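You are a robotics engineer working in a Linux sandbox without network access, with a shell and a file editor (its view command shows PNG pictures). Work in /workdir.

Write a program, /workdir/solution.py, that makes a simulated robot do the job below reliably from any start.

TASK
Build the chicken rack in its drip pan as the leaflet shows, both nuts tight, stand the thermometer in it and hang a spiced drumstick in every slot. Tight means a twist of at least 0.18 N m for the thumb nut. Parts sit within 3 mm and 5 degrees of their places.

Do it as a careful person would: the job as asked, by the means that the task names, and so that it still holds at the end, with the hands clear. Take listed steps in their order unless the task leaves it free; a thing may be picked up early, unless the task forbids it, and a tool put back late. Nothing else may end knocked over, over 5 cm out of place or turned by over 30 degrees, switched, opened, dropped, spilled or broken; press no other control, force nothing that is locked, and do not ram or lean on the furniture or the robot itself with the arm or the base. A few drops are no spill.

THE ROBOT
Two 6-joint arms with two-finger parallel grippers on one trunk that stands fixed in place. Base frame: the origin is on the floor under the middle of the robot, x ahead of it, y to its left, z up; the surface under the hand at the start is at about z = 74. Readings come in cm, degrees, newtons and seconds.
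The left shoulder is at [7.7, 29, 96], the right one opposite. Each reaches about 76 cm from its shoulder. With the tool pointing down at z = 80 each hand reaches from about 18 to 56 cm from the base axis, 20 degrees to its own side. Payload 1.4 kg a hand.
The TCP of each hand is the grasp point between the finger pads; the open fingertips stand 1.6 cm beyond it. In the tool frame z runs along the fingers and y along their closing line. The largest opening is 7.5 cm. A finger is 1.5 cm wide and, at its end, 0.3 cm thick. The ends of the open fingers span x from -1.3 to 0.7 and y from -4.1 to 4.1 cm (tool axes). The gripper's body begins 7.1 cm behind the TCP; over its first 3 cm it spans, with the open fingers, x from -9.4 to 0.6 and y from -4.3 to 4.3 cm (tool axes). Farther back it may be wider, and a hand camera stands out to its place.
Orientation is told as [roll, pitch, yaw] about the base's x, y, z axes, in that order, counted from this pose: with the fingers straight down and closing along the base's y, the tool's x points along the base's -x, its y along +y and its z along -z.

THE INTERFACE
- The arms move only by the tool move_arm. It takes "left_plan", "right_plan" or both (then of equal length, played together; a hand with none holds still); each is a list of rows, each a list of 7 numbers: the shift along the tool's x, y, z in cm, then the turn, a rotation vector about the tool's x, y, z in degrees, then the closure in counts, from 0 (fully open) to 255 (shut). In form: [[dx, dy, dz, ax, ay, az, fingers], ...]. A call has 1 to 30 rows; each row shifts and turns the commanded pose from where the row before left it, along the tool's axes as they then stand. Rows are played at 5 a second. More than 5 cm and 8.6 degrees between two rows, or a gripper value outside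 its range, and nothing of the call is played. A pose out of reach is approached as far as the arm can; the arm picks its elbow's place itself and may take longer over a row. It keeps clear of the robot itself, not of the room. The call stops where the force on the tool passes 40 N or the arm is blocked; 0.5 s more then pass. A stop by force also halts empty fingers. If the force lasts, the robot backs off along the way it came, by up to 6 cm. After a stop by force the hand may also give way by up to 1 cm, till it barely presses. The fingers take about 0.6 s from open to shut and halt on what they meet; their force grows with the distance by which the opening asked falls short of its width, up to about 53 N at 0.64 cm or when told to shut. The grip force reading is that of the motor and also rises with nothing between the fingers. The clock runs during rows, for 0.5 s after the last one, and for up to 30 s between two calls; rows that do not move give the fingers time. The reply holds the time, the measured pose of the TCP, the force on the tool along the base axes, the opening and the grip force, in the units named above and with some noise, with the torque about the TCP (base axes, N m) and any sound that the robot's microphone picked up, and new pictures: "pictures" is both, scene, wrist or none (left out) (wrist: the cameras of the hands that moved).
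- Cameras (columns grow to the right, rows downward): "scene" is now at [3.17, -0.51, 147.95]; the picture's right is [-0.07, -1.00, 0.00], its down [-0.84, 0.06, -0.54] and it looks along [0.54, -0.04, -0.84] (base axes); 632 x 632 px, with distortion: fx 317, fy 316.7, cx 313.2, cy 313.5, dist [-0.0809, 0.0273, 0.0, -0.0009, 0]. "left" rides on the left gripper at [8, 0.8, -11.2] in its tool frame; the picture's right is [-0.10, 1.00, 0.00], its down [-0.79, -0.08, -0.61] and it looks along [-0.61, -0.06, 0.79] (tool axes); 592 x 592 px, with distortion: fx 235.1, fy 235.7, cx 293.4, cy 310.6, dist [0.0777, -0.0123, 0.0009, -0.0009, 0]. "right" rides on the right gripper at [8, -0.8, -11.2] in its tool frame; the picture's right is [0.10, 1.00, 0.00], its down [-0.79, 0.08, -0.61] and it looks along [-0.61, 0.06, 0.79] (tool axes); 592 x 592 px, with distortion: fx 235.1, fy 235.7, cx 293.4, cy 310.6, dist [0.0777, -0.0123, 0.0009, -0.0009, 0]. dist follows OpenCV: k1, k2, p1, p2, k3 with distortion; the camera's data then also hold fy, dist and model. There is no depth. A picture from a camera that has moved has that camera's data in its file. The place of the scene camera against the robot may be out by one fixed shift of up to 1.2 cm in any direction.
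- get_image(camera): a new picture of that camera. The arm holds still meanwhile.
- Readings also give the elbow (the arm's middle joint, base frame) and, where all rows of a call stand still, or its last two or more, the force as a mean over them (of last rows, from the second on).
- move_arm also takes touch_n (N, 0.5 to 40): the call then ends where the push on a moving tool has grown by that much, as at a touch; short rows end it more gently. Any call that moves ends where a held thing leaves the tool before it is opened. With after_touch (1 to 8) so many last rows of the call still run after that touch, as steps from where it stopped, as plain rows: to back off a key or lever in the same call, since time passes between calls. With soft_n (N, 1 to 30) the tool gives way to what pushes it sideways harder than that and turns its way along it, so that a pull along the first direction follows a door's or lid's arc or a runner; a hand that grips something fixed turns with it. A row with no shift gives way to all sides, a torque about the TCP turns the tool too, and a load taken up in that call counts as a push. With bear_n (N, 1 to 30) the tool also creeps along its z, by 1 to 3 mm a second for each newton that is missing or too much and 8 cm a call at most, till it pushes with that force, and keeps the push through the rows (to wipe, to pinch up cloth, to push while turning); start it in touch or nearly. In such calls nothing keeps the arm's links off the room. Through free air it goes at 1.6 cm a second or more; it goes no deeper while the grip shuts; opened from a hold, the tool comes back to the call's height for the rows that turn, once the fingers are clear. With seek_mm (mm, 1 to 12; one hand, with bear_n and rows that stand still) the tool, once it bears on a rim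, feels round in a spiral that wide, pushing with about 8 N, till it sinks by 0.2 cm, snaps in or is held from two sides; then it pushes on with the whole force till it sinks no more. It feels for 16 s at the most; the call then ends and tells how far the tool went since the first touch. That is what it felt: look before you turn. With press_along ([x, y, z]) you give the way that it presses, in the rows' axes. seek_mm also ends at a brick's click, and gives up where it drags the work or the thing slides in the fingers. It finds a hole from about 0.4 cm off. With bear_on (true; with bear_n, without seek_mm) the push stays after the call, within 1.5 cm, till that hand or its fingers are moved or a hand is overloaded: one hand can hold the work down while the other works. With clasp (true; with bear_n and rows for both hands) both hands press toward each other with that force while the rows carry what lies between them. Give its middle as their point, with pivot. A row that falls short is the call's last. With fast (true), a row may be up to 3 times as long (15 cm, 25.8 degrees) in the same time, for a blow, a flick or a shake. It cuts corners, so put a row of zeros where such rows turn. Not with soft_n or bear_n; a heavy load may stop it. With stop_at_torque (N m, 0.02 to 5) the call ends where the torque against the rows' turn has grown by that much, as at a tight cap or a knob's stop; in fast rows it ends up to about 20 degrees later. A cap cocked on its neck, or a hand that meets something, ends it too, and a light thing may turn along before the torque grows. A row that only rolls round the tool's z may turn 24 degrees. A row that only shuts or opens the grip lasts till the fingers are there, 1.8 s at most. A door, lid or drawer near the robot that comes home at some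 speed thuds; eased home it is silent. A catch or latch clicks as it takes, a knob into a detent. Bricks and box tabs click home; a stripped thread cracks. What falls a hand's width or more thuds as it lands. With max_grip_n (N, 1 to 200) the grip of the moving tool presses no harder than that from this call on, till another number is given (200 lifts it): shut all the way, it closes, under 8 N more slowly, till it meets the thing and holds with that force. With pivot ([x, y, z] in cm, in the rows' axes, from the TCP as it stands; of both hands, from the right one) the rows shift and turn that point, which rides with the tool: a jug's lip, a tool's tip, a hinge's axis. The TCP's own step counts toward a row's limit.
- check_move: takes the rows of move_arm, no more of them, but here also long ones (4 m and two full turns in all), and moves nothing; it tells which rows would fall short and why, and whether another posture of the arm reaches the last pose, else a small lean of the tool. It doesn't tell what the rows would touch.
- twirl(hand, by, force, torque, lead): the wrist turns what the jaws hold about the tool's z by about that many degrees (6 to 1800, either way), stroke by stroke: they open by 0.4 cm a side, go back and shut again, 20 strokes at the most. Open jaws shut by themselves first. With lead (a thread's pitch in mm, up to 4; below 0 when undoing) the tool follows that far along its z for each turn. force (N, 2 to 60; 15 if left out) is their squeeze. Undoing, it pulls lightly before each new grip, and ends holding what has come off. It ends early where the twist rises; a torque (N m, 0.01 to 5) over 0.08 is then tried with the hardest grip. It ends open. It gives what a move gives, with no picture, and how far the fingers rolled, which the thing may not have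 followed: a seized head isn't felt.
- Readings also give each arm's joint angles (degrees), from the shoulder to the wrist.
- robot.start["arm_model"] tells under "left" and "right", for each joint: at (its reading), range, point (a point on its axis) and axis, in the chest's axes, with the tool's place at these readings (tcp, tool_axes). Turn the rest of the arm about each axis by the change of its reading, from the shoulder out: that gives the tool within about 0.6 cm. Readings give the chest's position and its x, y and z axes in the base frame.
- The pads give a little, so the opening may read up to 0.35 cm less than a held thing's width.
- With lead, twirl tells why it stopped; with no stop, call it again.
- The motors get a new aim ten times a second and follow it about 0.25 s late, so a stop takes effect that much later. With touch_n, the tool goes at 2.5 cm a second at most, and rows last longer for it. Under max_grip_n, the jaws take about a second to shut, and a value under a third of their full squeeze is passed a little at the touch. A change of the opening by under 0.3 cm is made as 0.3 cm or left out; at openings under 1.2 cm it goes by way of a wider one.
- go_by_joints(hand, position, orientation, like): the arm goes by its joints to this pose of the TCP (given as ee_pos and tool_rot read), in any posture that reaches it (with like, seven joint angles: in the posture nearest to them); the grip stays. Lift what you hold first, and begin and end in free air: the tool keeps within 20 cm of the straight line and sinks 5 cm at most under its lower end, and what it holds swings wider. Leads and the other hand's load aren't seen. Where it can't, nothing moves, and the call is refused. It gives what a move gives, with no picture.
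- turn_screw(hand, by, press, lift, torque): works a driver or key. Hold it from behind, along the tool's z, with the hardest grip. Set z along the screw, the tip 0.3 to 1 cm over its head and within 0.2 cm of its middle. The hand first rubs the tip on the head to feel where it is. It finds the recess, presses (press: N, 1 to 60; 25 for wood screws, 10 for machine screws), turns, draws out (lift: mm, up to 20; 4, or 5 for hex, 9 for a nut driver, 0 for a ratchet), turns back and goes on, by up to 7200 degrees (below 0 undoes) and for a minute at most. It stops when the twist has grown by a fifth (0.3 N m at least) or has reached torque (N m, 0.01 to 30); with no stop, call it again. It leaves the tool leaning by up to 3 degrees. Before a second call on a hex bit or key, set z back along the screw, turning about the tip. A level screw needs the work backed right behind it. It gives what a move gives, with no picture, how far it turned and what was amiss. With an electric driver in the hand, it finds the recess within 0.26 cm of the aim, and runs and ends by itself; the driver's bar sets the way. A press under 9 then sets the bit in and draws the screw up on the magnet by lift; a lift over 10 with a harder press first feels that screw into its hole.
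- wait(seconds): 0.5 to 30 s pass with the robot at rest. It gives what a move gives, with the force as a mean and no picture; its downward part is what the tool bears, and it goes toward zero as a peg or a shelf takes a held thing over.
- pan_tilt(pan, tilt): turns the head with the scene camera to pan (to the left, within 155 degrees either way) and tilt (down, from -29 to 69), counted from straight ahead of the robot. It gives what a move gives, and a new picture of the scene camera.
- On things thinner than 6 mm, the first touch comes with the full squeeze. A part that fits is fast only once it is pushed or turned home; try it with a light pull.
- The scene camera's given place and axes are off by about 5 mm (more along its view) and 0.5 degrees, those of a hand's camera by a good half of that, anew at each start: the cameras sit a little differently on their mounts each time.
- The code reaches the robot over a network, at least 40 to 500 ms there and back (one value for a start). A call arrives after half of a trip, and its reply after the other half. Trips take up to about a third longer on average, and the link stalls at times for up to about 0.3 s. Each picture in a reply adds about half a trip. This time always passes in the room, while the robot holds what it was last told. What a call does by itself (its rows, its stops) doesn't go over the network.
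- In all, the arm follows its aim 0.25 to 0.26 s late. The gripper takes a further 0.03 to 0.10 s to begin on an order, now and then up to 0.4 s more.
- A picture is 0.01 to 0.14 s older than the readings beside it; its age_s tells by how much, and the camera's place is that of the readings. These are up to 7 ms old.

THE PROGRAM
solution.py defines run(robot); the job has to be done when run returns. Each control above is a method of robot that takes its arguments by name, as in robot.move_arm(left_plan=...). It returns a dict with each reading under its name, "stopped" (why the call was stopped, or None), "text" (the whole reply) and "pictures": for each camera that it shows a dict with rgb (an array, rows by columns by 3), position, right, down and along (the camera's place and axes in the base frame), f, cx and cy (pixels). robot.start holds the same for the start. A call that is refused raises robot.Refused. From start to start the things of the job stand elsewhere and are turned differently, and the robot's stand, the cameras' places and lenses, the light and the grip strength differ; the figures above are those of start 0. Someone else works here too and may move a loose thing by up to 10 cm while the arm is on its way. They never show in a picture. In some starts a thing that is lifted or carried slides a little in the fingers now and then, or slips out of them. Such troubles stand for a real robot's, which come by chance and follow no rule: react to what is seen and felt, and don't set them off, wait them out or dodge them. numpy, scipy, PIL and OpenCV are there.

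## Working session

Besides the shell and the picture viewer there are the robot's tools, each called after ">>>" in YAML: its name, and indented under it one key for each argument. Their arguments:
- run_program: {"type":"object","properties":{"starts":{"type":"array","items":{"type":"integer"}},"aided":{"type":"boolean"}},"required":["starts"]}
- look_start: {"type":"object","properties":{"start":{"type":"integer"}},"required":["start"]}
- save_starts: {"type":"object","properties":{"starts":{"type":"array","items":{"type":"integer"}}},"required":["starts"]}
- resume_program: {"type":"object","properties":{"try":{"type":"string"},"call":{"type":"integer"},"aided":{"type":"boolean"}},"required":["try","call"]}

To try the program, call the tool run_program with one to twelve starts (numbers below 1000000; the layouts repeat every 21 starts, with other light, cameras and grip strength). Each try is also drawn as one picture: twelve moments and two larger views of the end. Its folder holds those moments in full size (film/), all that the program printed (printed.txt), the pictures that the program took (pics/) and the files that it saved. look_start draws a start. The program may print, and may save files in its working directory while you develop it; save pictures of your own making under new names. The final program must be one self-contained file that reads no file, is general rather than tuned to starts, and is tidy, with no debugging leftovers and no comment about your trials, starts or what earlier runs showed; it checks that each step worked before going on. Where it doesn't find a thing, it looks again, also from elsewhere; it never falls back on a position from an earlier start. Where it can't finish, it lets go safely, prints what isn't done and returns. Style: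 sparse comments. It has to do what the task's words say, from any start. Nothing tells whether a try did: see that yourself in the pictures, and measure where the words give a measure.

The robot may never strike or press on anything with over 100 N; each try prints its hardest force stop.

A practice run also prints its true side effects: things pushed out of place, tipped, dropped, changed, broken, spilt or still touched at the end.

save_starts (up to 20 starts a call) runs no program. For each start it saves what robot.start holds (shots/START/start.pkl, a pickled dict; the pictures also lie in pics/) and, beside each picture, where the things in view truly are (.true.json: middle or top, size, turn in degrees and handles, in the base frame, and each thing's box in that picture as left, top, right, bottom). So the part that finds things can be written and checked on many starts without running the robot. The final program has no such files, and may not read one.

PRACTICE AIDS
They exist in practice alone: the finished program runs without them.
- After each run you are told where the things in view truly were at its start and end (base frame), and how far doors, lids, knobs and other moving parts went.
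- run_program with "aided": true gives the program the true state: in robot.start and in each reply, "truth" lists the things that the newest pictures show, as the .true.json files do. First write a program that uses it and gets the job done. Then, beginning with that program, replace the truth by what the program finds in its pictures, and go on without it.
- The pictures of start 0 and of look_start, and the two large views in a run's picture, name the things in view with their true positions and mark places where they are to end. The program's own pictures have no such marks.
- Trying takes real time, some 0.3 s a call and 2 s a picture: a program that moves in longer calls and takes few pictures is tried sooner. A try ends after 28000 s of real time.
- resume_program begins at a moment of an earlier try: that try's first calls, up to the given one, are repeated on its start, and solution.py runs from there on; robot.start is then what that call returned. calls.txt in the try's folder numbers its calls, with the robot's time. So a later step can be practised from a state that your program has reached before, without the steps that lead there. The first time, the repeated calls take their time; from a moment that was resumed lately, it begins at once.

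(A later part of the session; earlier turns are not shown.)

```bash
cd /workdir && cat src/j_look.py src/k_carry.py
```

```text
# ---------------------------------------------------------------- looking

PARK = np.array([-50, -10, 100, 70, 90, 0.0])
LIKELY = {'table': 0.1, 'block': 0.25, 'nut': 0.4, 'thermometer': 0.5}
LARGE = ('leaflet', 'board', 'drumstick', 'pan', 'rail', 'brace', 'upright')
SMALL = ('block', 'thermometer', 'nut')
APART = {'board': 20, 'nut': 2.5, 'drumstick': 3}


class Observer:
    def __init__(self, robot):
        self.robot = robot
        self.world = World(robot.start)
        self.arms = {h: Arm(robot, self.world, h) for h in HANDS}
        self.pan = self.world.one('pan')
        self.views = collections.deque(maxlen=5)

    def picture(self, camera):
        self.views.append(self.world.view(camera, self.robot.get_image(camera=camera)['pictures'][camera]))
        return self.views[-1]

    def look(self, cameras, *things):
        return self.world.follow([self.picture(camera) for camera in cameras], things)

    def confirm(self, cameras, *things):
        """Makes sure that the things are about where they are thought to be; tells whether all were in sight."""
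        for _ in range(2):
            seen = self.look(cameras, *things)
            missing = [t for t in things if seen.get(t, 1) < SEEN]
            if not missing:
                return all(t in seen for t in things)
        for t in missing:
            t.lost = True
        raise Trouble('the %s is not where it was' % missing[0].kind)

    def park(self, arm):
        if norm((arm.q - PARK) * LEVER) > 5:
            arm.travel(PARK)

    def free_arm(self, point):
        return min(self.arms.values(), key=lambda arm: norm(point - shoulder(arm.hand)) + 99 * bool(arm.load))

    def face(self, arm, points, near, far, lowest=35, unlike=()):
        """Brings a hand's camera to where it sees the points, if possible not along the given directions."""
        world, rng, n = self.world, self.world.rng, 6000
        points = np.reshape(points, (-1, 3))
        A = Rz(rng.uniform(0, 360, n)) @ Ry(rng.uniform(90 + lowest, 175, n)) @ Rz(rng.uniform(0, 360, n))
        distance, aside = rng.uniform(near, far, n), rng.uniform(-25, 25, n)
        eyes = points.mean(0) - distance[:, None] * A[:, :, 2]
        T = np.tile(np.eye(4), (n, 1, 1))
        T[:, :3, :3] = A @ Rx(aside) @ Ry(rng.uniform(5, 25, n))
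        T[:, :3, 3] = eyes - T[:, :3, :3] @ world.mount[arm.hand][:3, 3]
        Q = arm.solve(T)
        cost = 2 * distance / near + strain(Q) + np.linalg.norm((Q - arm.q) * LEVER, axis=1) / 60 + abs(aside) / 80
        cost += sum(2.5 * (A[:, :, 2] @ unit(way)) ** 2 for way in unlike)
        best = [i for i in np.argsort(cost) if spare(Q[i]).min() > 2][:400]
        options = []
        for i in np.array(best)[arm.clearance(Q[best], load=arm.load, apart=4.5) > 2.5][:90] if best else ():
            there = copy.copy(world)
            there.q = {**world.q, arm.hand: Q[i] - world.joint_error(arm.hand, Q[i])}
            lost = there.hidden(arm.hand, eyes[i], points + 2.2 * unit(eyes[i] - points))
            lost |= there.behind_robot(arm.hand, eyes[i], points)
            seen = apply(inv(T[i] @ world.mount[arm.hand]), points)
            options.append((cost[i] + 8 * (lost | (abs(seen[:, :2]).max(1) > 1.05 * seen[:, 2])).mean(), i))
        if options:
            arm.travel(Q[min(options)[1]])
        elif far < 60:
            self.face(arm, points, near + 5, far + 20, min(lowest, 20), unlike)
        else:
            raise Trouble('there is no place to look from')

    def accept(self, things, found, least):
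        """Gives the best poses that were found to things of one kind that are still missing."""
        world, kind, balls = self.world, things[0].kind, things[0].shape.balls

        def apart(other, T):
            M = inv(world.pose(other)) @ T
            return norm(M[:3, 3]) > APART.get(kind, 4) and (other.shape.distance(apply(M, balls[:, :3])) > balls[:, 3] - 0.8).all()

        for score, T in found:
            thing = next((t for t in things if not t.known), None)
            if thing and score > least and all(apart(t, T) for t in world.all(kind) if t.known):
                flat = min(angle(T[2, :3], rest[2, :3]) for rest in KINDS[kind][2]) < 0.1
                if kind in ('pan', 'block'):
                    T = max((T @ pose(R=Rz(a)) for a in range(0, 360, KINDS[kind][1])), key=lambda U: U[:, 0] @ thing.local[:, 0])
                world.put(thing, T, lying(1.0, 4) if flat else np.repeat([0.7, 5], 3))

    def scan(self, views, kinds, centre=(55, 0), radius=65):
        for things in map(self.world.all, kinds):
            if not all(t.known for t in things):
                missing = next(t for t in things if not t.known)
                self.accept(things, find(self.world, views, missing, centre, radius, count=6 + len(things)), LIKELY.get(missing.kind, 0.45))

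    def tour(self, arm, points):
        """Looks at these points of the table from close by, and forgets what does not show there."""
        shares = collections.defaultdict(list)
        for point in points:
            self.face(arm, self.on_top(*point), 28, 45, 45)
            for thing, share in self.look([arm.hand]).items():
                shares[thing].append(share)
        for thing in shares:
            if thing.kind in GRIPS and self.free_arm(thing.local[:3, 3]) is arm:
                thing.known &= bool(max(shares[thing]) > 0.25)

    def survey(self):
        world, left, right = self.world, *self.arms.values()
        for arm in self.arms.values():
            arm.travel(np.r_[min(arm.q[0], 25), PARK[1:]])
            self.park(arm)
        for t in world.things:
            t.known = False
        view = world.view('scene', self.robot.pan_tilt(pan=-4, tilt=60)['pictures']['scene'])
        self.scan([view], LARGE[:4], radius=40)
        if not self.pan.known:
            raise Trouble('the pan is not in sight')
        self.scan([view], ['table'], self.pan.local[:3, 3] + 13.5 * X, 5.5)
        self.scan([view], LARGE[4:])
        world.see(view, search=False)
        self.tour(left, ((20, 42), (25, 30), (18, 0)))
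        self.park(left)
        self.views.append(view)
        self.scan(self.views, LARGE)
        self.tour(right, ((15, -5), (10, -38), (28, -42), (42, -35)))
        self.scan(self.views, LARGE + SMALL)
        world.see(self.views[-1], search=False)

    def on_top(self, x, y):
        """A point over the table, counted from the middle of its near edge."""
        return self.world.one('table').local[:3, 3] + [x - TABLE_HALF[0], y, 2]

    def inspect(self, thing):
        """Looks at a thing closely from two sides; tells whether it is there."""
        world, along = self.world, []
        for _ in range(2):
            middle = apply(world.pose(thing), thing.shape.middle)
            arm = self.free_arm(middle)
            self.face(arm, middle, 18 + 0.5 * thing.shape.extent, 40, 40, along)
            along = [middle - world.camera(arm.hand)[0][:3, 3]]
            if self.look([arm.hand], *[self.pan] * (thing.parent is self.pan), thing).get(thing, 0) < SEEN + 0.1:
                return False
        return world.overlap(thing) < 0.6

    def overlook(self, centre, height):
        """Pictures of a part of the table from several sides, with the hand kept above a given height."""
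        arm, along = self.free_arm(centre), []
        if not self.arms[arm.other].load:
            self.park(self.arms[arm.other])
        if arm.tool[2, 3] < TABLE + height + 5:
            self.park(arm)
        try:
            arm.floor = TABLE + height - 1
            for _ in range(3):
                self.face(arm, centre + np.r_[9 * circle(7), 3 * circle(3)], 26, 42, 45, along)
                self.look([arm.hand])
                along = [centre - self.world.camera(arm.hand)[0][:3, 3]]
            self.park(arm)
        finally:
            arm.floor = 0
        self.look(['scene'])
        return list(self.views)[-4:]

    def seek(self, thing):
        """Looks for a thing about where it was last, and then all over the table."""
        world = self.world
        if thing.known and thing.parent is self.pan:
            world.unsettle(thing, 0.15)
            if self.inspect(thing):
                thing.lost = False
                return
        last = world.pose(thing)[:3, 3] * [1, 1, 0] + (TABLE + 2) * Z if thing.known else self.on_top(20, -40)
        everywhere = sorted((self.on_top(x, y) for x in (12, 36) for y in (-38, -13, 13, 38)), key=lambda p: norm(p - last))
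        places = [(last, 15)] * thing.known + [(p, 21) for p in everywhere]
        for arm in self.arms.values():
            if not arm.load:
                self.park(arm)
        thing.known = thing.lost = thing.done = False
        for centre, radius in places:
            views = self.overlook(centre, thing.shape.high[2])
            for guess in find(world, views, thing, centre, radius, True)[:3]:
                self.accept([thing], [guess], 0.22 if centre is last else 0.3)
                if thing.known and self.inspect(thing):
                    return
                thing.known = False
        raise Trouble('the %s cannot be found' % thing.kind)


# ---------------------------------------------------------------- taking and putting down

LIFT = 3.5
STALK = {'drumstick': SHANK, 'thermometer': -3}
SQUEEZE = {'drumstick': 18, 'thermometer': 30, 'nut': 30, 'pan': 40}
Hop = collections.namedtuple('Hop', 'cost thing arm grip take give way')


def cheapest(hops):
    return min(hops, key=lambda hop: hop.cost, default=None)


def from_above(T):
    return [shifted(T, LIFT * Z), T]


class Carrier(Observer):
    hop = home = None

    def options(self, thing, way, slack, keys=None):
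        grips = GRIPS[thing.kind]
        return {(arm, i): reach for arm in self.arms.values() for i, reach in reaches(
            arm, thing, way, slack, {i: g for i, g in enumerate(grips) if keys is None or (arm, i) in keys}).items()}

    def pickups(self, thing):
        """The ways to take a thing; the stalk of a far one may be met askew, as the closing fingers turn it."""
        T = self.world.pose(thing)
        found = (self.options(thing, from_above(T), 1.6) or self.options(thing, from_above(T), 0.9)
                 or self.options(thing, from_above(shifted(T, 0.8 * (thing.parent is self.pan) * Z)), 1.2))
        if thing.kind in STALK and len(found) < 8:
            point = STALK[thing.kind] * Z
            keys = {(arm, i) for arm in self.arms.values() for i, grip in enumerate(GRIPS[thing.kind])
                    if norm(apply(grip.pose, PAD) - point) < 0.5}
            for skew in (15, -15, 30, -30, 45, -45):
                turned = pose(apply(T, point), Rz(skew) @ T[:3, :3]) @ pose(-point)
                for key, reach in self.options(thing, from_above(turned), 1.6 + abs(skew) / 15, keys).items():
                    reach = reach._replace(cost=reach.cost + abs(skew) / 25, spin=inv(T) @ turned @ reach.spin)
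                    found[key] = min(reach, found.get(key, reach), key=lambda r: r.cost)
        return found

    @staticmethod
    def hops(thing, starts, ends, way):
        grips = GRIPS[thing.kind]
        return [Hop(take.cost + ends[arm, i].cost + grips[i].cost, thing, arm, grips[i], take, ends[arm, i], way)
                for (arm, i), take in starts.items() if (arm, i) in ends]

    def detour(self, thing, starts, ends):
        """A hop to a free place; if possible, one from which the next hop reaches the end."""
        T = self.world.pose(thing)
        rests = KINDS[thing.kind][2]
        rests = [rests[0], max(rests, key=lambda rest: rest[2, :3] @ T[2, :3])]
        found, good = [], 0
        for place in itertools.islice(resting_places(self.world, thing, rests), 150 * bool(starts)):
            way = from_above(place)
            onward = cheapest(self.hops(thing, self.options(thing, way, 1.6, ends), ends, way))
            hop = (onward or not found) and cheapest(self.hops(thing, starts, self.options(thing, way, 1.0, starts), way))
            if hop:
                cost = max(hop.cost, onward.cost) + 0.5 * onward.cost if onward else 99
                found.append(hop._replace(cost=cost + 1 + norm(gap(T, place)[:3]) / 40))
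                good += bool(onward)
            if good == 8:
                break
        return found

    def make_way(self, thing):
        """Hops that set the block aside for a while, if it is the block that keeps the hand from a thing."""
        block = self.world.one('block')
        if thing is block or not block.known:
            return []
        block.known = False
        hindered = bool(self.pickups(thing))
        block.known = True
        if not hindered:
            return []
        if self.home is None:
            self.home = self.world.pose(block)
        starts, T = self.pickups(block), self.world.pose(thing)
        return [hop._replace(cost=hop.cost - min(norm(gap(T, hop.way[-1])[:3]), 32) / 3)
                for hop in self.detour(block, starts, starts)]

    def put_back(self):
        self.bring('block', lambda: from_above(self.home))
        self.set_down()
        if norm(gap(self.home, self.world.pose(self.world.one('block'))) / np.repeat([2, 15], 3)) > 1:
            raise Trouble('the block is not back in its place')
        self.home = None

    def plan(self, things, way):
        """The best first hop toward the end of the way, for any one of the things."""
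        ends = self.options(things[0], way, 1.0)
        if not ends:
            raise Trouble('the place of the %s is out of reach' % things[0].kind)
        starts = {t: self.pickups(t) for t in things}
        hops = [hop for t in things for hop in self.hops(t, starts[t], ends, way)]
        for t in sorted(things, key=lambda t: -len(starts[t])):
            if not hops or cheapest(hops).cost > 9:
                hops += self.detour(t, starts[t], ends)
        hops = hops or self.make_way(things[0])
        if not hops:
            things[0].lost = True
            raise Trouble('there is no grip on the %s' % things[0].kind)
        return cheapest(hops)

    def replan(self, way, swing=np.eye(4), raised=0.0):
        """The hop along that way with the grip as it is now, if there is one."""
        hop, clear = self.hop, [shifted(T, raised * Z) for T in way]
        grips = {0: hop.grip._replace(pose=inv(swing @ hop.thing.local))}
        give = (reaches(hop.arm, hop.thing, clear, 1.0, grips) or reaches(hop.arm, hop.thing, clear, 2.2, grips)).get(0)
        if give:
            self.world.respin(hop.thing, inv(give.spin))
            self.hop = hop._replace(give=give, way=way)
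        return give

    def slid(self, before):
        return norm(gap(before, self.hop.thing.local) / np.repeat([1, 12], 3)) > 0.6

    def aim(self, T):
        return T @ inv(self.hop.thing.local)

    def miss(self, T, tip=(0, 0, 0)):
        return gap(T, self.world.pose(self.hop.thing), tip)

    def take(self, hop):
        world, arm, thing = self.world, hop.arm, hop.thing

        def target(back):
            return shifted(world.pose(thing) @ hop.take.spin @ hop.grip.pose, back * hop.take.away)

        self.park(self.arms[arm.other])
        arm.jaws(hop.take.opening)
        arm.travel(arm.solve(target(BACK)))
        self.confirm([arm.hand], thing)
        arm.glide(target(2.2))
        self.confirm([arm.hand], thing)
        arm.settle(target(2.2), PAD, (0.25, 0.25, 0.4, 2, 2, 2))
        arm.glide(target(0))
        self.confirm([arm.hand], thing)
        arm.settle(target(0), PAD, (0.12, 0.12, 0.12, 1, 1, 1))
        if norm(gap(target(0), arm.tool, PAD)[:3]) > 0.7:
            raise Trouble('the hand does not get to the %s' % thing.kind)
        arm.jaws(0, SQUEEZE.get(thing.kind, 200))
        if not -0.55 < arm.width - hop.grip.width < 0.3 + (thing.kind == 'drumstick'):
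            thing.lost = True
            arm.jaws(hop.take.opening)
            raise Trouble('the fingers missed the %s' % thing.kind)
        skew = min(angle(hop.take.spin[:3, 2], Z), 50) / 8 * (thing.kind in STALK)
        world.hand_over(thing, arm.hand)
        world.respin(thing, hop.take.spin @ inv(hop.give.spin))
        world.loosen(thing, np.array([0.04, 0.15, 0.04, 1, 0.5, 1]) * (1 + skew), arm.tool[:3, :3], apply(arm.tool, PAD))
        middle = apply(hop.give.spin @ hop.grip.pose, PAD)
        world.assume(thing, lambda T: apply(T, middle)[1:2], [0.04])
        arm.expect(MASS[thing.kind])
        self.hop = hop

    def let_go(self, parent=None):
        hop, arm = self.hop, self.hop.arm
        arm.press(0 * Z)
        self.world.hand_over(hop.thing, parent)
        self.hop = None
        arm.jaws(max(hop.give.opening, arm.width + 0.9))
        arm.shift(BACK * hop.give.away)
        return hop.thing

    def set_down(self, swing=np.eye(4)):
        world, arm, thing, (above, place) = self.world, self.hop.arm, self.hop.thing, self.hop.way
        arm.travel(arm.solve(self.aim(above) @ inv(swing)))
        planned = swing @ thing.local
        self.look([arm.hand], thing)
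        if self.slid(planned) and not self.replan(self.hop.way):
            thing.local = planned
        arm.glide(self.aim(shifted(place, 0.4 * Z)))
        arm.dip(self.miss(place)[2] + 0.15, thing.local[:3, 3])
        self.let_go()
        world.put(thing, shifted(place, gap(place, thing.local)[:3] * [1, 1, 0]), lying(0.3, 3))
        self.confirm([arm.hand], thing)

    def draw_near(self):
        """Slides a thing that is only held askew to where it can be taken well."""
        world, arm, thing = self.world, self.hop.arm, self.hop.thing
        T = world.pose(thing)
        ways = [-8 * Rz(a) @ X for a in sorted(range(-40, 41, 10), key=abs)]
        way = max(ways, key=lambda way: min(1.5, room_for(world, thing, shifted(T, way))))
        with contextlib.suppress(Dropped):
            arm.glide(shifted(arm.tool, way + 0.2 * Z), push=0 * Z)
        self.let_go()
        self.seek(thing)

    def discard(self):
        """Sets down what is in the hand at any free place; if need be, it swings level between the fingers as it lands."""
        thing = self.hop.thing
        here, rests = self.world.pose(thing), KINDS[thing.kind][2]
        places = [T for some in (rests[:1], rests) for T in sorted(
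            itertools.islice(resting_places(self.world, thing, some), 100), key=lambda T: norm(gap(here, T)[:3]))]
        for lean, raised, T in itertools.product((0, 20, -20, 40, -40, 60, -60), (0, 0.7), places):
            swing = pose(PAD, Ry(lean)) @ pose(-PAD)
            if self.replan([shifted(T, (LIFT + thing.shape.extent * abs(swing[0, 2])) * Z), T], swing, raised):
                return self.set_down(swing)
        raise Trouble('there is no place for the %s' % thing.kind)

    def candidates(self, kind, goal):
        """The loose things for a place: one that is in it already, else those on its side of the pan, else all."""
        world = self.world
        loose = [t for t in world.all(kind) if not t.done]
        if not any(t.known for t in loose):
            self.seek(loose[0])
        loose, across = [t for t in loose if t.known], inv(world.pose(self.pan))[1]
        return ([t for t in loose if norm(gap(world.pose(t), goal)[:3]) < 3]
                or [t for t in loose if (across @ goal)[3] * np.sign(across @ world.pose(t))[3] > 2] or loose)

    def bring(self, kind, way):
        """Brings a loose thing of that kind to the start of a way, changing the grip on the table where needed."""
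        for _ in range(6):
            if self.hop and not (self.hop.thing.kind == kind and self.replan(way())):
                self.discard()
            if not self.hop:
                stations = way()
                hop = self.plan(self.candidates(kind, stations[-1]), stations)
                self.take(hop)
                if kind == 'drumstick' and angle(hop.take.spin[:3, 2], Z) > 20:
                    self.draw_near()
                    continue
                inside = norm(self.miss(stations[-1])[:3]) < 3
                hop.arm.shift((1.8 if inside else LIFT) * Z)
                for T in stations[-2::-1] if inside and kind in STALK else ():
                    hop.arm.shift(-self.miss(T)[:3])
                taken = hop.thing.local
                self.confirm([hop.arm.hand], hop.thing)
                if self.slid(taken) and not self.replan(hop.way):
                    continue
                if hop.way is not stations:
                    self.set_down()
                    continue
            arm = self.hop.arm
            if norm(self.miss(way()[-2]) / np.repeat([1, 8], 3)) > 2.8:
                arm.travel(arm.solve(self.aim(way()[0])))
            return arm
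        raise Trouble('no grip on the %s leads to its place' % kind)

    def withdraw(self, arm):
        """Takes the hand out of a tight spot."""
        if arm.load:
            way = self.hop.way
            distances = [norm(self.miss(T)[:3]) for T in way]
            if min(distances) < 3:
                for T in way[:max(1, np.argmin(distances))][::-1]:
                    arm.glide(self.aim(T), push=0 * Z)
        elif arm.clearance([arm.q])[0] < 1.5:
            if arm.closure == 255:
                arm.jaws(arm.width + 1.2)
            goals = np.array([shifted(arm.tool, 3 * unit(share * Z - (1 - share) * arm.tool[:3, 2])) for share in (0, 0.5, 1)])
            Q = arm.solve(goals)
            arm.glide(goals[np.argmax(arm.clearance(Q) + np.minimum(spare(Q).min(1), 0))], push=0 * Z)

    def recover(self, dropped, afresh):
        """After trouble: frees the hands, and finds what has fallen or been moved."""
        world = self.world
        if self.hop:
            arm, thing, width = self.hop.arm, self.hop.thing, self.hop.grip.width
            with contextlib.suppress(Dropped):
                arm.play([], 2)
            empty = arm.width < min(width - 0.6, 0.25) or width < 0.6 and (dropped or thing.lost)
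            if empty or arm.closure < 255 or thing is self.pan:
                placed = thing is not self.pan and norm(gap(world.pose(self.pan), world.pose(thing))[:2] / (16, 8)) < 1
                world.hand_over(thing, self.pan if placed else None)
                thing.lost, self.hop = True, None
        for arm in self.arms.values():
            arm.mishaps.append(arm.q)
            with contextlib.suppress(Trouble):
                self.withdraw(arm)
        if self.hop and self.hop.thing.lost:
            thing, thing.lost = self.hop.thing, False
            afresh |= world.follow([self.picture(self.hop.arm.hand)], [thing], [0.5, 1, 1.5, 2] * 6).get(thing, 1) < SEEN + 0.1
        for thing in world.things:
            if thing.lost:
                self.seek(thing)
        if self.hop and afresh:
            self.discard()
```

```bash
cd /workdir && v/lg 037_start105 100 260 150 | cut -c1-170 | head -120
```

```text
 102 settle [-0.11 -0.02 -0.06] [-0.11 -0.02 0.] [-0.14 -0.02 -0.05] [-0.11 -0.03 -0.03] [-0.14 -0.07 -0.09] [-0.02 0.06 0.2]
 103 down [0.04 -0.02 -0.37 -0.09 -0.14 -0.27] [0.8 -0.4 -1.5] [0. 0. 1.]
 105 see rl 0.04 0.10 | pa 0.85 0.01/0.0 | up 0.95 0.02/0.0 [-0. 0.06 0.]
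 105 seen [-0. -0.05 -0.41 -0.23 -0.14 -0.22]
 111 see rl 0.04 0.11 | pa 0.86 0.01/0.0 | up 0.90 0.03/0.1 [-0.08 0.16 -0.01]
 111 left [0.02 -0.05 -0.01] [-0.02 -0.05 -0.04] [0. -0.03 -0.02]
 111 STEP the brace 214.7 194.3
 111 PLAN brace 0s left w 1.2 2.8 at [51. 43. 76.] q [-19. 45. 96. 17. 81. -21.] to [50. -4. 78.] q [40. 63. 57. 42. 103. 35.] cost 1.4 1.3 5.1
 116 see l 0.25 | br 1.00 0.04/0.0 [0.19 -0.05 -0.06]
 118 see l 0.06 | br 1.00 0.01/0.0 [0.19 -0.04 -0.06]
 120 see l 0.09 | br 1.00 0.01/0.0 [0.2 -0.03 -0.06]
 121 jaws (0, 200) 1.13 52.7
 123 see l 0.07 | br 0.93 0.02/0.4 [0.23 0.06 -0.04]
 124 TEXT ['stopped in row 13 (left hand): the held thing left the tool; the commanded pose is now the measured one']
 124 TROUBLE stopped in row 13 (left hand): the held thing left the tool; the commanded pose is now the measured one ['fit_brace2386', 'bring2158', 't
 131 see l 0.09 d9999
 134 see l 0.06 d999899
 137 see l 0.13 d999
 140 see s d9999999998
 140 find brace 7s 0.77(53,27) 0.74(47,27) 0.68(58,27)
 142 see l 0.22 | br 1.00 1.54/3.1 [-0.13 -0.07 -0.49]
 145 see l 0.14 | br 1.00 0.50/4.2 [0.02 -0.07 -0.01]
 145 STEP the brace 223.5 303.7
 149 see r 0.04 | pa 0.87 0.02/0.0 | up 0.91 0.03/0.2 [-0.1 -0. -0.]
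 152 see r 0.06 | pa 0.92 0.01/0.0 | up 0.90 0.06/0.2 [-0.07 0.04 -0.05]
 154 see r 0.03 | pa 0.88 0.03/0.0 | up 0.92 0.16/0.1 [-0.11 0.11 -0.17]
 157 see r 0.02 | pa 0.76 0.02/0.0 | up 0.90 0.12/0.0 [-0.07 0.11 -0.05]
 157 PLAN brace 0s left w 1.2 2.8 at [60. 27. 76.] q [3. 59. 70. 28. 95. 5.] to [50. -4. 78.] q [40. 63. 58. 41. 103. 35.] cost 1.5 1.3 5.1
 162 see l 0.10 | br 0.63 0.01/0.1 [0.05 -0.05 -0.01]
 164 see l 0.07 | br 0.78 0.01/0.3 [0.05 -0.04 -0.01]
 166 see l 0.03 | br 0.41 0.00/0.0 [0.05 -0.04 -0.01]
 167 see l 0.09 | br 0.41 0.00/0.0 [0.05 -0.04 -0.01]
 167 TROUBLE the brace is not where it was ['fit_brace2386', 'bring2141', 'take2060', 'confirm1771']
 172 see l 0.16 d99999
 175 see l 0.08 d99999
 178 see l 0.13 d9999
 180 see s d9999999998
 180 find brace 6s 0.79(55,27) 0.73(48,27) 0.59(42,26)
 182 see l 0.13 | br 1.00 0.53/2.4 [-0.06 0.04 -0.44]
 184 see l 0.05 | br 1.00 0.44/2.5 [0.02 -0.04 -0.01]
 184 STEP the brace 340.3 404.6
 187 see r 0.06 | pa 0.95 0.00/0.0 | up 0.82 0.06/0.1 [-0.07 0.02 -0.02]
 190 see r 0.11 | pa 0.90 0.01/0.0 | up 0.91 0.06/0.1 [-0.03 0.02 -0.07]
 192 see r 0.07 | pa 0.91 0.02/0.0 | up 0.90 0.02/0.1 [-0.08 0.08 -0.03]
 195 see r 0.03 | pa 0.84 0.04/0.0 | up 0.91 0.01/0.1 [-0.08 0.07 -0.03]
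 195 PLAN brace 0s left w 1.2 2.8 at [60. 27. 76.] q [4. 53. 85. 11. 98. 4.] to [50. -4. 77.] q [42. 57. 72. 27. 109. 35.] cost 2.0 1.4 5.8
 201 see l 0.11 | br 0.44 0.00/0.0 [-0.01 -0.04 -0.03]
 202 see l 0.05 | br 0.79 0.01/0.1 [-0.01 -0.03 -0.03]
 204 see l 0.03 | br 0.43 0.00/0.0 [-0.01 -0.03 -0.03]
 205 see l 0.01 | br 0.42 0.00/0.0 [-0.01 -0.03 -0.03]
 205 TROUBLE the brace is not where it was ['fit_brace2386', 'bring2141', 'take2057', 'confirm1771']
 209 see l 0.08 d998
 211 see l 0.09 d99999
 214 see l 0.10 d99999
 216 see s d9999999998
 216 find brace 7s 0.83(55,27) 0.76(49,27) 0.59(45,26)
 218 see l 0.15 | br 1.00 0.42/3.7 [-0.06 -0.2 -0.4]
 220 see l 0.12 | br 0.96 0.44/3.3 [0.04 -0.03 -0.]
 220 STEP the brace 443.2 504.0
 223 see r 0.06 | pa 0.98 0.01/0.0 | up 0.93 0.08/0.1 [-0.08 0.04 -0.03]
 227 see r 0.06 | pa 0.88 0.02/0.0 | up 0.87 0.06/0.1 [-0.05 0.02 -0.08]
 230 see r 0.07 | pa 0.91 0.01/0.0 | up 0.90 0.06/0.2 [-0.07 0.05 0.01]
 232 see r 0.04 | pa 0.85 0.02/0.0 | up 0.87 0.05/0.1 [-0.07 0.08 -0.03]
 232 PLAN brace 0s left w 1.2 2.8 at [60. 27. 76.] q [3. 53. 85. 11. 96. 5.] to [50. -4. 77.] q [42. 57. 72. 27. 109. 35.] cost 3.5 1.5 7.4
 237 see l 0.08 | br 0.62 0.00/0.2 [0.07 -0.03 -0.02]
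 239 see l 0.03 | br 0.43 0.00/0.0 [0.07 -0.03 -0.02]
 240 see l 0.01 | br 0.43 0.00/0.0 [0.07 -0.03 -0.02]
 240 TROUBLE the brace is not where it was ['fit_brace2386', 'bring2141', 'take2057', 'confirm1771']
 244 see l 0.10 d899
 246 see l 0.11 d9999
 249 see l 0.05 d9899999
 252 see s d9999999998
 252 find brace 7s 0.84(55,27) 0.75(49,27) 0.68(59,27)
 254 see l 0.16 | br 0.81 0.13/0.6 [0.04 -0.1 -0.24]
 257 see l 0.01 | br 1.00 0.08/0.1 [0.04 -0.18 -0.22]
 257 STEP the brace 546.4 609.2
 260 see r 0.06 | pa 0.88 0.01/0.0 | up 0.78 0.04/0.1 [-0.08 0.03 -0.03]
```

```bash
cd /workdir && cat v/show.py | head -40; v/py v/show.py 037_start105 592 162 166 201 239; v/lg 037_start105 260 300 150 | cut -c1-170 | head -30
```

```text
# show.py run size call[:kind[:half]] ... : overlays of the logged world on logged pictures
exec(open('/workdir/v/lib.py').read())
def world_at(r):
    w=World(pickle.load(open('/workdir/shots/0/start.pkl','rb'))); (cam,p),=r['pictures'].items()
    things,w.x,rd=r['world'][:3]; w.q,w.side,w.width,w.head=rd
    for t,(k,par,loc) in zip(w.things,things): t.known,t.local,t.parent=k,loc,w.things[par] if isinstance(par,int) else par
    v=View(cam,p); v.readings=rd
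    if len(r['world'])>3: w.mount=r['world'][3]
    return w,v
if __name__=='__main__':
    want=[a.split(':') for a in sys.argv[3:]]; size=int(sys.argv[2]); R={}; ims=[]
    for n,kw,r in load_log(sys.argv[1],lambda n:str(n) in [a[0] for a in want]):
        for p in (r.get('pictures') or {}).values(): R[p['n']]=r
    for a in want:
        w,v=world_at(R[int(a[0])]); box=None
        if len(a)>1 and a[1]:
            k=a[1].split(','); t=(w.held('left') or w.held('right')) if k[0]=='h' else k[0] if k[0] in HANDS else w.all(k[0].rstrip('0123456789'))[int(k[0][-1]) if k[0][-1].isdigit() else 0]
            box=(*v.project(apply(inv(w.camera(v.camera)[0])@w.pose(t),[float(x) for x in k[1:]] or (0,0,0))),int(a[2]) if len(a)>2 else 100)
        ims.append(overlay(w,v,size,box,w.things if len(a)>3 else ()))
    sheet(ims,max(1,min(len(ims),1500//size)))
 260 see r 0.06 | pa 0.88 0.01/0.0 | up 0.78 0.04/0.1 [-0.08 0.03 -0.03]
 263 see r 0.03 | pa 0.86 0.02/0.0 | up 0.85 0.04/0.1 [-0.07 0.03 -0.06]
 265 see r 0.09 | pa 0.93 0.02/0.0 | up 0.88 0.03/0.2 [-0.06 0.08 -0.03]
 268 see r 0.05 | pa 0.86 0.04/0.0 | up 0.91 0.02/0.1 [-0.06 0.1 -0.04]
 268 DETOUR brace 2s left w 1.2 2.8 at [55. 27. 76.] q [2. 61. 64. 48. 91. 6.] to [54. 43. 76.] q [-16. 66. 55. 53. 88. -18.] cost 2.1 1.4 10.0
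 273 see l 0.05 | br 0.92 0.68/0.1 [0.71 -0.03 -0.2]
 275 see l 0.04 | br 0.96 0.00/0.0 [0.71 -0.03 -0.2]
 277 see l 0.03 | br 0.99 0.01/0.0 [0.71 -0.03 -0.2]
 278 jaws (0, 200) 1.13 52.9
 280 see l 0.06 | br 0.95 0.04/0.4 [0.57 0.01 -0.17]
 283 see l 0.12 | br 0.91 0.01/0.3 [0.62 -0.07 0.01]
 289 see l 0.06 | br 0.98 0.46/0.3
 289 PLAN brace 0s left w 1.2 2.8 at [59. 43. 76.] q [-16. 61. 66. 31. 83. -17.] to [50. -5. 78.] q [40. 63. 57. 41. 103. 35.] cost 2.0 1.5 5.8
 292 see l 0.07 | br 1.00 0.04/0.0
 294 see l 0.05 | br 0.99 0.02/0.0
 296 see l 0.02 | br 0.94 0.01/0.0
 297 jaws (0, 200) 1.13 53.2
 299 see l 0.03 | br 0.97 0.03/0.4 [0.11 -0.01 -0.08]
```

```bash
cd /workdir && cat src/f_world.py
```

```text
# ---------------------------------------------------------------- what is known of the room

PLAY_SD = np.array([0.06, 0.06, 0.07, 0.12, 0.12, 0.1])
SLACK = np.array([0.15, 0.08, 0.06, 0.07, 0.1, 0.08])
ARM_ERRORS = {
    'offset': (0, [1.0, 1.0, 1.0, 1.8, 1.8, 1.8]),
    'play': (0, PLAY_SD),
    'slack': (SLACK, 0.7 * SLACK),
    'sag': ([0, 0.04, 0.05, 0.5, 0.5, 0], [0, 0.04, 0.05, 0.3, 0.3, 0]),
    'base': (0, [0.5, 0.5, 0.4, 0.6, 0.6, 0.1]),
    'mount': (0, [0.2, 0.2, 0.35, 0.25, 0.25, 0.25]),
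}
HEAD_SD = np.array([0.6, 0.6, 0.9, 0.5, 0.5, 0.5])
SEEN, SURE = 0.45, 0.75
FAINT = {'block': 0.6}
PAD = 0.8 * Z
ROUND = ('nut', 'thermometer', 'drumstick')
MASS = {'pan': 0, 'upright': 0.15, 'brace': 0.1, 'rail': 0.4, 'drumstick': 0.08, 'thermometer': 0.03, 'nut': 0.01,
        'block': 0.08}
BALANCE = {'upright': 4.5, 'drumstick': -1.9, 'thermometer': 3.3}


def twist(x):
    return pose(x[:3], turn(x[3:]))


def twist_of(T):
    return np.r_[T[:3, 3], turn_of(T)]


def adjoint(T):
    A = np.zeros((6, 6))
    A[:3, :3] = A[3:, 3:] = T[:3, :3]
    A[:3, 3:] = np.radians(np.cross(T[:3, 3], T[:3, :3].T).T)
    return A


def tool_pose(reply, hand):
    return pose(reply[hand + '_ee_pos'], rolled(*reply[hand + '_tool_rot']) @ DOWN)


def lying(shift, spin):
    return np.array([shift, shift, 0.02, 0.05, 0.05, spin])


def whole(thing, apart):
    """The pan for a part that sits in it, unless that part is to be taken by itself."""
    return thing.parent if isinstance(thing.parent, Thing) and thing not in apart else thing


class Thing:
    def __init__(self, kind, slot):
        self.kind, self.shape, self.slot = kind, SHAPES[kind], slot
        self.local = np.eye(4)
        self.parent = None
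        self.known = self.lost = self.done = False
        self.free = np.ones(6)


class Match:
    """The edge points of one thing in one picture."""

    def __init__(self, thing, shape, points, relative, J):
        self.thing, self.shape, self.points, self.relative, self.J = thing, shape, points, relative, J
        self.share = self.firm = 0.0

    def linearise(self, view, x):
        M = self.relative @ twist(x)
        P = apply(M, self.points[:, :3])
        self.uv, D = view.slope(P)
        D = D @ M[:3, :3]
        piece = np.einsum('nij,nj->ni', D, self.points[:, 3:6])
        normal = unit(piece[:, ::-1] * [1, -1])
        outward = np.einsum('nij,nj->ni', D, self.points[:, 6:9])
        self.normal = normal * np.where((normal * outward).sum(1) < 0, -1, 1)[:, None]
        self.length = np.minimum(np.linalg.norm(piece, axis=1) / 4, 1)
        self.flow = np.concatenate([D, np.radians(np.cross(self.points[:, None, :3], D))], 2)
        self.A = np.einsum('ni,nij->nj', self.normal, self.flow)
        self.noise = np.hypot(0.6, self.shape.rough * view.f[0] / P[:, 2])

    def spread(self, cov):
        return np.sqrt(np.maximum(np.einsum('ni,ij,nj->n', self.A, cov, self.A), 0))

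    def measure(self, view, reach):
        """Normal equations for the pose; a common outward bias of the edges is left free."""
        reach = np.maximum(reach, 2.5 * self.noise)
        offset, clear = view.find_edges(self.uv, self.normal, self.points[:, 9], reach)
        scale = np.maximum(self.noise, reach / 3)
        weight = self.length * clear / (1 + (offset / scale / 1.5) ** 2) ** 2 / (1.3 * scale) ** 2
        self.good = (abs(offset) < 1.8 * self.noise) & (clear > 0.2)
        ways = self.length[:, None] * (self.normal @ circle(16)[:8, :2].T) ** 2
        self.share = self.length @ self.good / self.length.sum()
        self.firm = min(self.share, 0.1 + ((self.good @ ways + 0.7) / (ways.sum(0) + 0.7)).min())
        A = np.c_[self.A, 0.7 * self.noise]
        H, g = A.T @ (weight[:, None] * A), A.T @ (weight * offset)
        k = H[:6, 6] / (H[6, 6] + 1)
        return H[:6, :6] - np.outer(k, H[6, :6]), g[:6] - k * g[6]


class World:
    """One Kalman filter over the errors of the arms and cameras and the poses of all things."""

    def __init__(self, start):
        self.size = 0
        self.rng = np.random.default_rng(0)
        self.slots = {(h, part): self.reserve() for h in HANDS for part in ARM_ERRORS}
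        self.slots['head'] = self.reserve()
        counts = {'upright': 2, 'nut': 2, 'board': 2, 'drumstick': 2 * len(SLOTS)}
        self.things = [Thing(kind, self.reserve()) for kind in SHAPES for _ in range(counts.get(kind, 1))]
        self.x = np.zeros(self.size)
        sd = np.zeros(self.size)
        sd[self.slots['head']] = HEAD_SD
        self.q, self.told, self.width, self.mount = {}, {}, {}, {}
        self.side = {h: np.zeros(6) for h in HANDS}
        for h in HANDS:
            for part, prior in ARM_ERRORS.items():
                self.x[self.slots[h, part]], sd[self.slots[h, part]] = prior
        self.P = np.diag(sd ** 2)
        self.read(start)
        self.aim, self.adrift = dict(self.told), set()
        self.head = camera_pose(start['pictures']['scene'])
        for h in HANDS:
            self.mount[h] = inv(self.told[h]) @ camera_pose(start['pictures'][h])

    def reserve(self):
        self.size += 6
        return slice(self.size - 6, self.size)

    def all(self, kind):
        return [t for t in self.things if t.kind == kind]

    def one(self, kind):
        return self.all(kind)[0]

    def held(self, hand):
        return next((t for t in self.things if t.known and t.parent == hand), None)

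    def read(self, reply):
        for h in HANDS:
            self.note(h, tool_pose(reply, h), np.delete(np.array(reply[h + '_joint angles'], float), 2), 0.3)
            self.width[h] = float(reply[h + '_width'])

    def note(self, hand, T, q, weight):
        """Takes in the tool's pose as read, with joint angles that count by the given weight."""
        F, trust = forward(hand, q), np.array([4, 4, 4, 1, 1, 1])
        J = jacobian(hand, q, F[:3, 3]) * trust[:, None]
        q = q + np.linalg.solve(J.T @ J + weight * np.eye(6), J.T @ (gap(F, T) * trust))
        if hand in self.q:
            moved = np.maximum(abs(q - self.q[hand]) - 0.06, 0)
            self.shake(hand, moved / 3 + moved.max() / 15)
            self.side[hand] = np.clip(self.side[hand] + (q - self.q[hand]) / (SLACK + 0.05), -1, 1)
        self.q[hand], self.told[hand] = q, T

    def shake(self, hand, amount):
        keep, i = np.exp(-amount * np.ones(6)), self.slots[hand, 'play']
        self.x[i] *= keep
        self.P[i] *= keep[:, None]
        self.P[:, i] *= keep
        self.P[i, i] += np.diag((1 - keep ** 2) * PLAY_SD ** 2)

    def torque(self, hand, q):
        load = self.held(hand)
        return weight_torque(hand, q) + (MASS[load.kind] * self.burden(hand, q) if load else 0)

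    def burden(self, hand, q):
        """The joints' torques for each kilogram of what the hand holds."""
        load = self.held(hand)
        return force_torque(hand, q, -9.81 * Z, apply(load.local, BALANCE.get(load.kind, 0) * Z)) if load else np.zeros(6)

    def error(self, hand, part):
        return self.x[self.slots[hand, part]]

    def joint_error(self, hand, q, side=None):
        return (self.error(hand, 'offset') + self.error(hand, 'play') + self.error(hand, 'sag') * self.torque(hand, q)
                - self.error(hand, 'slack') * (self.side[hand] if side is None else side))

    def base(self, hand):
        return pose(shoulder(hand)) @ twist(self.error(hand, 'base')) @ pose(-shoulder(hand))

    def joints(self, hand):
        return self.q[hand] + self.joint_error(hand, self.q[hand])

    def frame(self, what):
        """The pose of a thing, a hand or the room, and how it hangs on the state."""
        if isinstance(what, Thing):
            return self.attached(self.frame(what.parent), what.local, what.slot)
        J = np.zeros((6, self.size))
        if what is None:
            return np.eye(4), J
        q = self.joints(what)
        T = forward(what, q)
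        own = np.kron(np.eye(2), T[:3, :3].T) @ jacobian(what, q, T[:3, 3])
        J[:, self.slots[what, 'offset']] = J[:, self.slots[what, 'play']] = own
        J[:, self.slots[what, 'sag']] = own * self.torque(what, q)
        J[:, self.slots[what, 'slack']] = -own * self.side[what]
        J[:, self.slots[what, 'base']] = adjoint(inv(T) @ pose(shoulder(what)))
        return self.base(what) @ T, J

    @staticmethod
    def attached(frame, local, slot):
        J = adjoint(inv(local)) @ frame[1]
        J[:, slot] += np.eye(6)
        return frame[0] @ local, J

    def camera(self, name):
        if name == 'scene':
            i = self.slots['head']
            return self.attached(self.frame(None), self.head @ twist(self.x[i]), i)
        i = self.slots[name, 'mount']
        return self.attached(self.frame(name), self.mount[name] @ twist(self.x[i]), i)

    def pose(self, what):
        if isinstance(what, Thing):
            return self.pose(what.parent) @ what.local
        return np.eye(4) if what is None else self.base(what) @ forward(what, self.joints(what))

    def relative(self, thing, to):
        (T, J), (B, K) = self.frame(thing), self.frame(to)
        return inv(B) @ T, J - adjoint(inv(T) @ B) @ K

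    def doubt(self, thing, to, point=(0, 0, 0)):
        """Standard deviations, in base axes, of where a point of the thing is against another frame."""
        J = self.pose(thing)[:3, :3] @ (adjoint(inv(pose(point))) @ self.relative(thing, to)[1])[:3]
        return np.sqrt(np.diag(J @ self.P @ J.T))

    def put(self, thing, T, sd, parent=None):
        thing.local, thing.parent, thing.known, thing.free = inv(self.pose(parent)) @ T, parent, True, np.ones(6)
        self.P[thing.slot] = 0
        self.P[:, thing.slot] = 0
        self.loosen(thing, sd)

    def loosen(self, thing, sd, axes=np.eye(3), about=None):
        """Adds doubt along and about the given axes, which stand at the thing's origin or at a given point."""
        T = self.pose(thing)
        A = adjoint(inv(T) @ pose(T[:3, 3] if about is None else about, axes)) * np.outer(thing.free, sd)
        self.P[thing.slot, thing.slot] += A @ A.T

    def hand_over(self, thing, parent):
        local, J = self.relative(thing, parent)
        self.P[thing.slot] = J @ self.P
        self.P[:, thing.slot] = self.P @ J.T
        thing.local, thing.parent = local, parent

    def respin(self, thing, spin):
        """Turns the frame of a thing that looks the same after that turn."""
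        A = adjoint(inv(spin))
        self.P[thing.slot] = A @ self.P[thing.slot]
        self.P[:, thing.slot] = self.P[:, thing.slot] @ A.T
        thing.local = thing.local @ spin

    def assume(self, thing, miss, sd):
        """Takes it as measured that miss(the thing's pose in its parent) is zero."""
        r = np.asarray(miss(thing.local), float)
        J = np.zeros((len(r), self.size))
        J[:, thing.slot] = np.array([miss(thing.local @ twist(1e-3 * e)) - r for e in np.eye(6)]).T * 1e3
        K = self.P @ J.T @ np.linalg.inv(J @ self.P @ J.T + np.diag(np.square(sd)))
        self.correct(-K @ r, K @ J @ self.P)

    def correct(self, change, gained):
        self.P -= (gained + gained.T) / 2
        self.x += change
        for t in self.things:
            t.local = t.local @ twist(change[t.slot])

    def state(self):
        return self.x.copy(), self.P.copy(), [t.local for t in self.things]

    def restore(self, state):
        self.x[:], self.P[:] = state[:2]
        for t, local in zip(self.things, state[2]):
            t.local = local

    def unsettle(self, thing, size, jump=0.0):
        """Allows for a slide of about that size in the fingers or on the ground, from a random start."""
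        T, sd = pose(self.pose(thing)[:3, 3]), lying(1, min(40 / thing.shape.extent, 12)) * [1, 1, 0, 0, 0, 1]
        if thing.parent in HANDS:
            T, sd = self.pose(thing.parent) @ pose(PAD), np.array([1, 0.15, 1, 2, 12, 2])
            sd[3:] *= 2.5 if thing.kind in ROUND else 1
        elif thing.parent:
            sd = np.array([1, 1, 1, 4, 4, 4])
        own = inv(self.pose(thing)) @ T
        thing.local = thing.local @ twist(thing.free * twist_of(own @ twist(self.rng.normal(size=6) * sd * jump) @ inv(own)))
        self.loosen(thing, sd * size, T[:3, :3], T[:3, 3])

    def overlap(self, thing):
        """How deep the edges of a thing, or the core of one without edges, lie in other things."""
        P = apply(self.pose(thing), (thing.shape.edges if len(thing.shape.edges) else thing.shape.balls)[:, :3])
        others = [t for t in self.things if t.known and thing not in (t, t.parent)]
        return -min(t.shape.distance(apply(inv(self.pose(t)), P), np.zeros(len(P))).min(initial=0) for t in others)

    def match(self, views, things, skip=(), search=True):
        """Fits what is in sight to the pictures; gives, for each whole and each of the things, the edges found and sought."""
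        sums = collections.defaultdict(lambda: np.zeros(2))
        for view in views:
            for m in self.then(view).see(view, skip, search):
                sums[whole(m.thing, things)] += math.sqrt(m.length.sum()) * np.array([m.firm, FAINT.get(m.thing.kind, 1)])
        return sums

    def follow(self, views, things, tries=(0.1, 0.1, 0.2, 0.2, 0.3, 0.3, 0.5, 0.5, 0.8, 0.8)):
        """Gives the share of edges found for what is in sight; the given things are sought nearby if they fit badly."""
        for thing in things:
            self.unsettle(thing, 0.02)
        before = self.state()
        seen = {t: found / sought for t, (found, sought) in self.match(views, things).items() if sought > 2.5}
        doubtful = [t for t in things if seen.get(t, 1) < SURE]
        if doubtful:
            self.restore(before)
            self.match(views, things, [t for t in self.things if t in doubtful or t.parent in doubtful])
        for thing in doubtful:
            before, first, others = self.state(), thing.local, [t for t in self.things if whole(t, doubtful) is not thing]
            found, shown = self.match(views, doubtful, others)[thing] + [0, 1e-9]
            best, sunk = (found / shown + 0.06, self.state()), self.overlap(thing) + 0.05
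            for k, size in enumerate(tries):
                if best[0] < SURE + 0.04:
                    self.restore(before)
                    self.unsettle(thing, size, size * (k % 2))
                    self.match(views[::-1 if k % 2 else 1], doubtful, others)
                    state, slide = self.state(), norm(gap(first, thing.local, apply(inv(first), PAD))[:3])
                    found, sought = self.match(views, doubtful, others, False)[thing]
                    score = (found + 0.2 * max(shown - sought, 0)) / max(shown, sought, 2.5)
                    score -= 0.05 * (size + min(slide, 2) * (thing.parent in HANDS)) + 0.7 * max(self.overlap(thing) - sunk, 0)
                    if score > max(best[0], SEEN):
                        best = score, state
            self.restore(best[1])
            seen[thing] = best[0]
        return seen

    def choose(self, views, thing, poses, bonus):
        """Gives a thing the one of several poses that fits best, the first with a bonus; tells its score and number."""
        before, others, results = self.state(), [t for t in self.things if t is not thing], []
        for k, T in enumerate(poses):
            self.restore(before)
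            self.put(thing, T, np.array([0.05, 0.15, 0.08, 1, 0.3, 0.7]), thing.parent)
            found, sought = self.match(views, [thing], others)[thing]
            results.append((found / max(sought, 2.5) + bonus * (k == 0), k, self.state()))
        say('  choose', np.array([r[0] for r in results]))  # DEV
        self.restore(max(results)[2])
        return max(results)[:2]

    def then(self, view):
        """The same room, with the arms as they stood for that picture."""
        past = copy.copy(self)
        past.q, past.side, past.width, past.head = view.readings
        return past

    def view(self, camera, picture):
        view = View(camera, picture)
        if camera == 'scene':
            self.head = view.told
        else:
            self.note(camera, view.told @ inv(self.mount[camera]), self.q[camera], 0.1)
        view.readings = dict(self.q), dict(self.side), dict(self.width), self.head
        return view

    def hidden(self, camera, eye, P, but=None):
        out = self.behind_robot(camera, eye, P)
        for t in self.things:
            if t.known and t is not but:
                B = inv(self.pose(t))
                out |= t.shape.hides(apply(B, eye), apply(B, P))
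        return out

    def behind_robot(self, camera, eye, P):
        out = STAND.hides(eye, P, 1.0 * (camera == 'scene'))
        for h in HANDS:
            T, (_, points, axes) = self.pose(h), chain(h, self.joints(h))
            grow = 0.1 if h == camera else 0.4
            out |= gripper_shape(round(self.width[h], 1)).hides(apply(inv(T), eye), apply(inv(T), P), grow)
            if h != camera:
                balls, D = arm_balls(h, points, axes) - eye, P - eye
                t = np.clip(balls @ D.T / (D * D).sum(1), 0, 1)
                out |= (np.linalg.norm(t[..., None] * D - balls[:, None], axis=2) < ARM_RADII[:, None]).any(0)
        return out

    def matches(self, view, skip):
        C, K = self.camera(view.camera)
        found = []
        for t in self.things:
            if t.known and t not in skip and (t.kind != 'table' or view.camera == 'scene'):
                T, J = self.frame(t)
                M = inv(C) @ T
                E = t.shape.outline(inv(M)[:3, 3])
                E = E[view.inside(apply(M, E[:, :3]))]
                ends = view.project(apply(M, E[:, :3] + E[:, 3:6])) - view.project(apply(M, E[:, :3]))
                share = np.clip(np.linalg.norm(ends, axis=1) / 2.5, 1e-3, 1)
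                E[:, 3:6] /= share[:, None]
                E = E[np.diff(np.floor(np.cumsum(share)), prepend=0) > 0]
                found.append(Match(t, t.shape, E, M, J - adjoint(inv(M)) @ K))
        if not found:
            return []
        hidden = self.hidden(view.camera, C[:3, 3], np.vstack([apply(C @ m.relative, m.points[:, :3]) for m in found]))
        for m, mask in zip(found, np.split(hidden, np.cumsum([len(m.points) for m in found]))):
            m.points = m.points[~mask]
        return [m for m in found if len(m.points) >= 8]

    def see_fingers(self, view):
        """Learns from the open fingers in the picture how a hand's camera sits on its mount."""
        hand, i = view.camera, self.slots[view.camera, 'mount']
        mount, shape = self.mount[hand] @ twist(self.x[i]), gripper_shape(OPEN)
        J = np.zeros((6, self.size))
        J[:, i] = -adjoint(mount)
        match = Match(None, shape, np.c_[shape.edges[:, :9], shape.edges[:, 12]], inv(mount), J)
        self.fit(view, [match], 0.6)
        return match.firm

    def see(self, view, skip=(), search=True):
        matches = self.matches(view, skip)
        if matches:
            self.fit(view, matches, 0.4, search)
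        return matches

    def fit(self, view, matches, enough, search=True):
        J = np.vstack([m.J for m in matches])
        jitter = []
        for m in matches:
            P = m.points[:, :3]
            shift = 0.3 * m.shape.rough + 0.15 * norm(apply(m.relative, P.mean(0))) / view.f[0]
            A = adjoint(pose(P.mean(0))) * np.repeat([shift, math.degrees(shift / (norm(P.std(0)) + 0.5))], 3)
            jitter.append(A @ A.T)
        S = J @ self.P @ J.T + block_diag(*jitter)
        blocks = [slice(6 * k, 6 * k + 6) for k in range(len(matches))]
        x, eye = np.zeros(len(S)), np.eye(len(S))

        def solve(x, reach, use):
            H, g = np.zeros_like(S), np.zeros(len(S))
            for m, i in zip(matches, blocks):
                m.linearise(view, x[i])
                own, pull = m.measure(view, np.full(len(m.points), reach))
                if use(m):
                    H[i, i], g[i] = own, pull + own @ x[i]
            cov = np.linalg.solve(eye + S @ H, S)
            return cov @ g, cov, H

        # First the errors that shift the whole picture, then those of single things.
        x = self.search(view, matches, blocks, x, S) if search else x
        own = {m: self.P[m.thing.slot, m.thing.slot] if m.thing else S for m in matches}
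        steady = [m for m in matches if not search or np.mean(m.spread(own[m])) < 3] or matches
        for reach in (6, 4, 3):
            x, cov, _ = solve(x, reach, lambda m: m in steady and (reach > 3 or m.share > 0.25))
        for m, i in zip(matches, blocks):
            if m not in steady:
                x = self.search(view, [m], [i], x, cov)
        for reach in (4, 3, 2.2):
            x, _, _ = solve(x, reach, lambda m: True)
        for reach in (2, 1.8):
            x, _, H = solve(x, reach, lambda m: m.firm > enough)
        if sum(m.length.sum() * (m.share - enough) for m in matches) > 0:
            G = self.P @ J.T
            self.correct(G @ np.linalg.solve(S, x), G @ np.linalg.solve(eye + H @ S, H) @ G.T)
        else:
            for m in matches:
                m.firm = min(m.firm, enough)

    def search(self, view, matches, blocks, start, cov):
        """A random search, narrowing round by round, for the likely errors that lay the edges on the picture's."""
        values, vectors = np.linalg.eigh((cov + cov.T) / 2)
        root = vectors * np.sqrt(np.maximum(values, 0))
        for m, i in zip(matches, blocks):
            m.linearise(view, start[i])
        flow = np.vstack([m.flow @ root[i] for m, i in zip(matches, blocks)])
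        pick = self.rng.permutation(len(flow))[:350]
        uv, normal, length, look = (np.concatenate(v)[pick] for v in zip(
            *[(m.uv, m.normal, m.length, m.points[:, 9]) for m in matches]))
        _, sizes, ways = np.linalg.svd(np.einsum('ni,nij->nj', normal, flow[pick]), full_matrices=False)
        sizes = sizes[:8] / math.sqrt(len(pick))
        sizes = sizes[sizes > 0.6]
        if not len(sizes):
            return start
        ways = ways[:len(sizes)]
        flow = (flow[pick] @ ways.T).reshape(-1, len(sizes))
        weights = (field_weights(normal, look) * (length / length.sum())[:, None]).astype(np.float32).ravel()
        best = np.zeros((1, len(sizes)))
        for blur, step in ((5, 99), (5, 6), (2.5, 4), (2.5, 2), (1.2, 1.5), (1.2, 0.7)):
            blur = min(blur, 5 if sizes[0] > 5 else 2.5 if sizes[0] > 2 else 1.2)
            steps = self.rng.normal(size=(400, len(sizes))) * np.minimum(1.2, step / sizes / math.sqrt(len(sizes)))
            tries = np.r_[best, best[self.rng.integers(len(best), size=400)] + steps]
            seen = view.at(view.edge_field(blur), uv + (tries @ flow.T).reshape(len(tries), -1, 2))
            score = seen.reshape(len(tries), -1) @ weights - 0.004 * (tries ** 2).sum(1)
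            best = tries[np.argsort(-score)[:12]]
        return start + root @ ways.T @ best[0]
```

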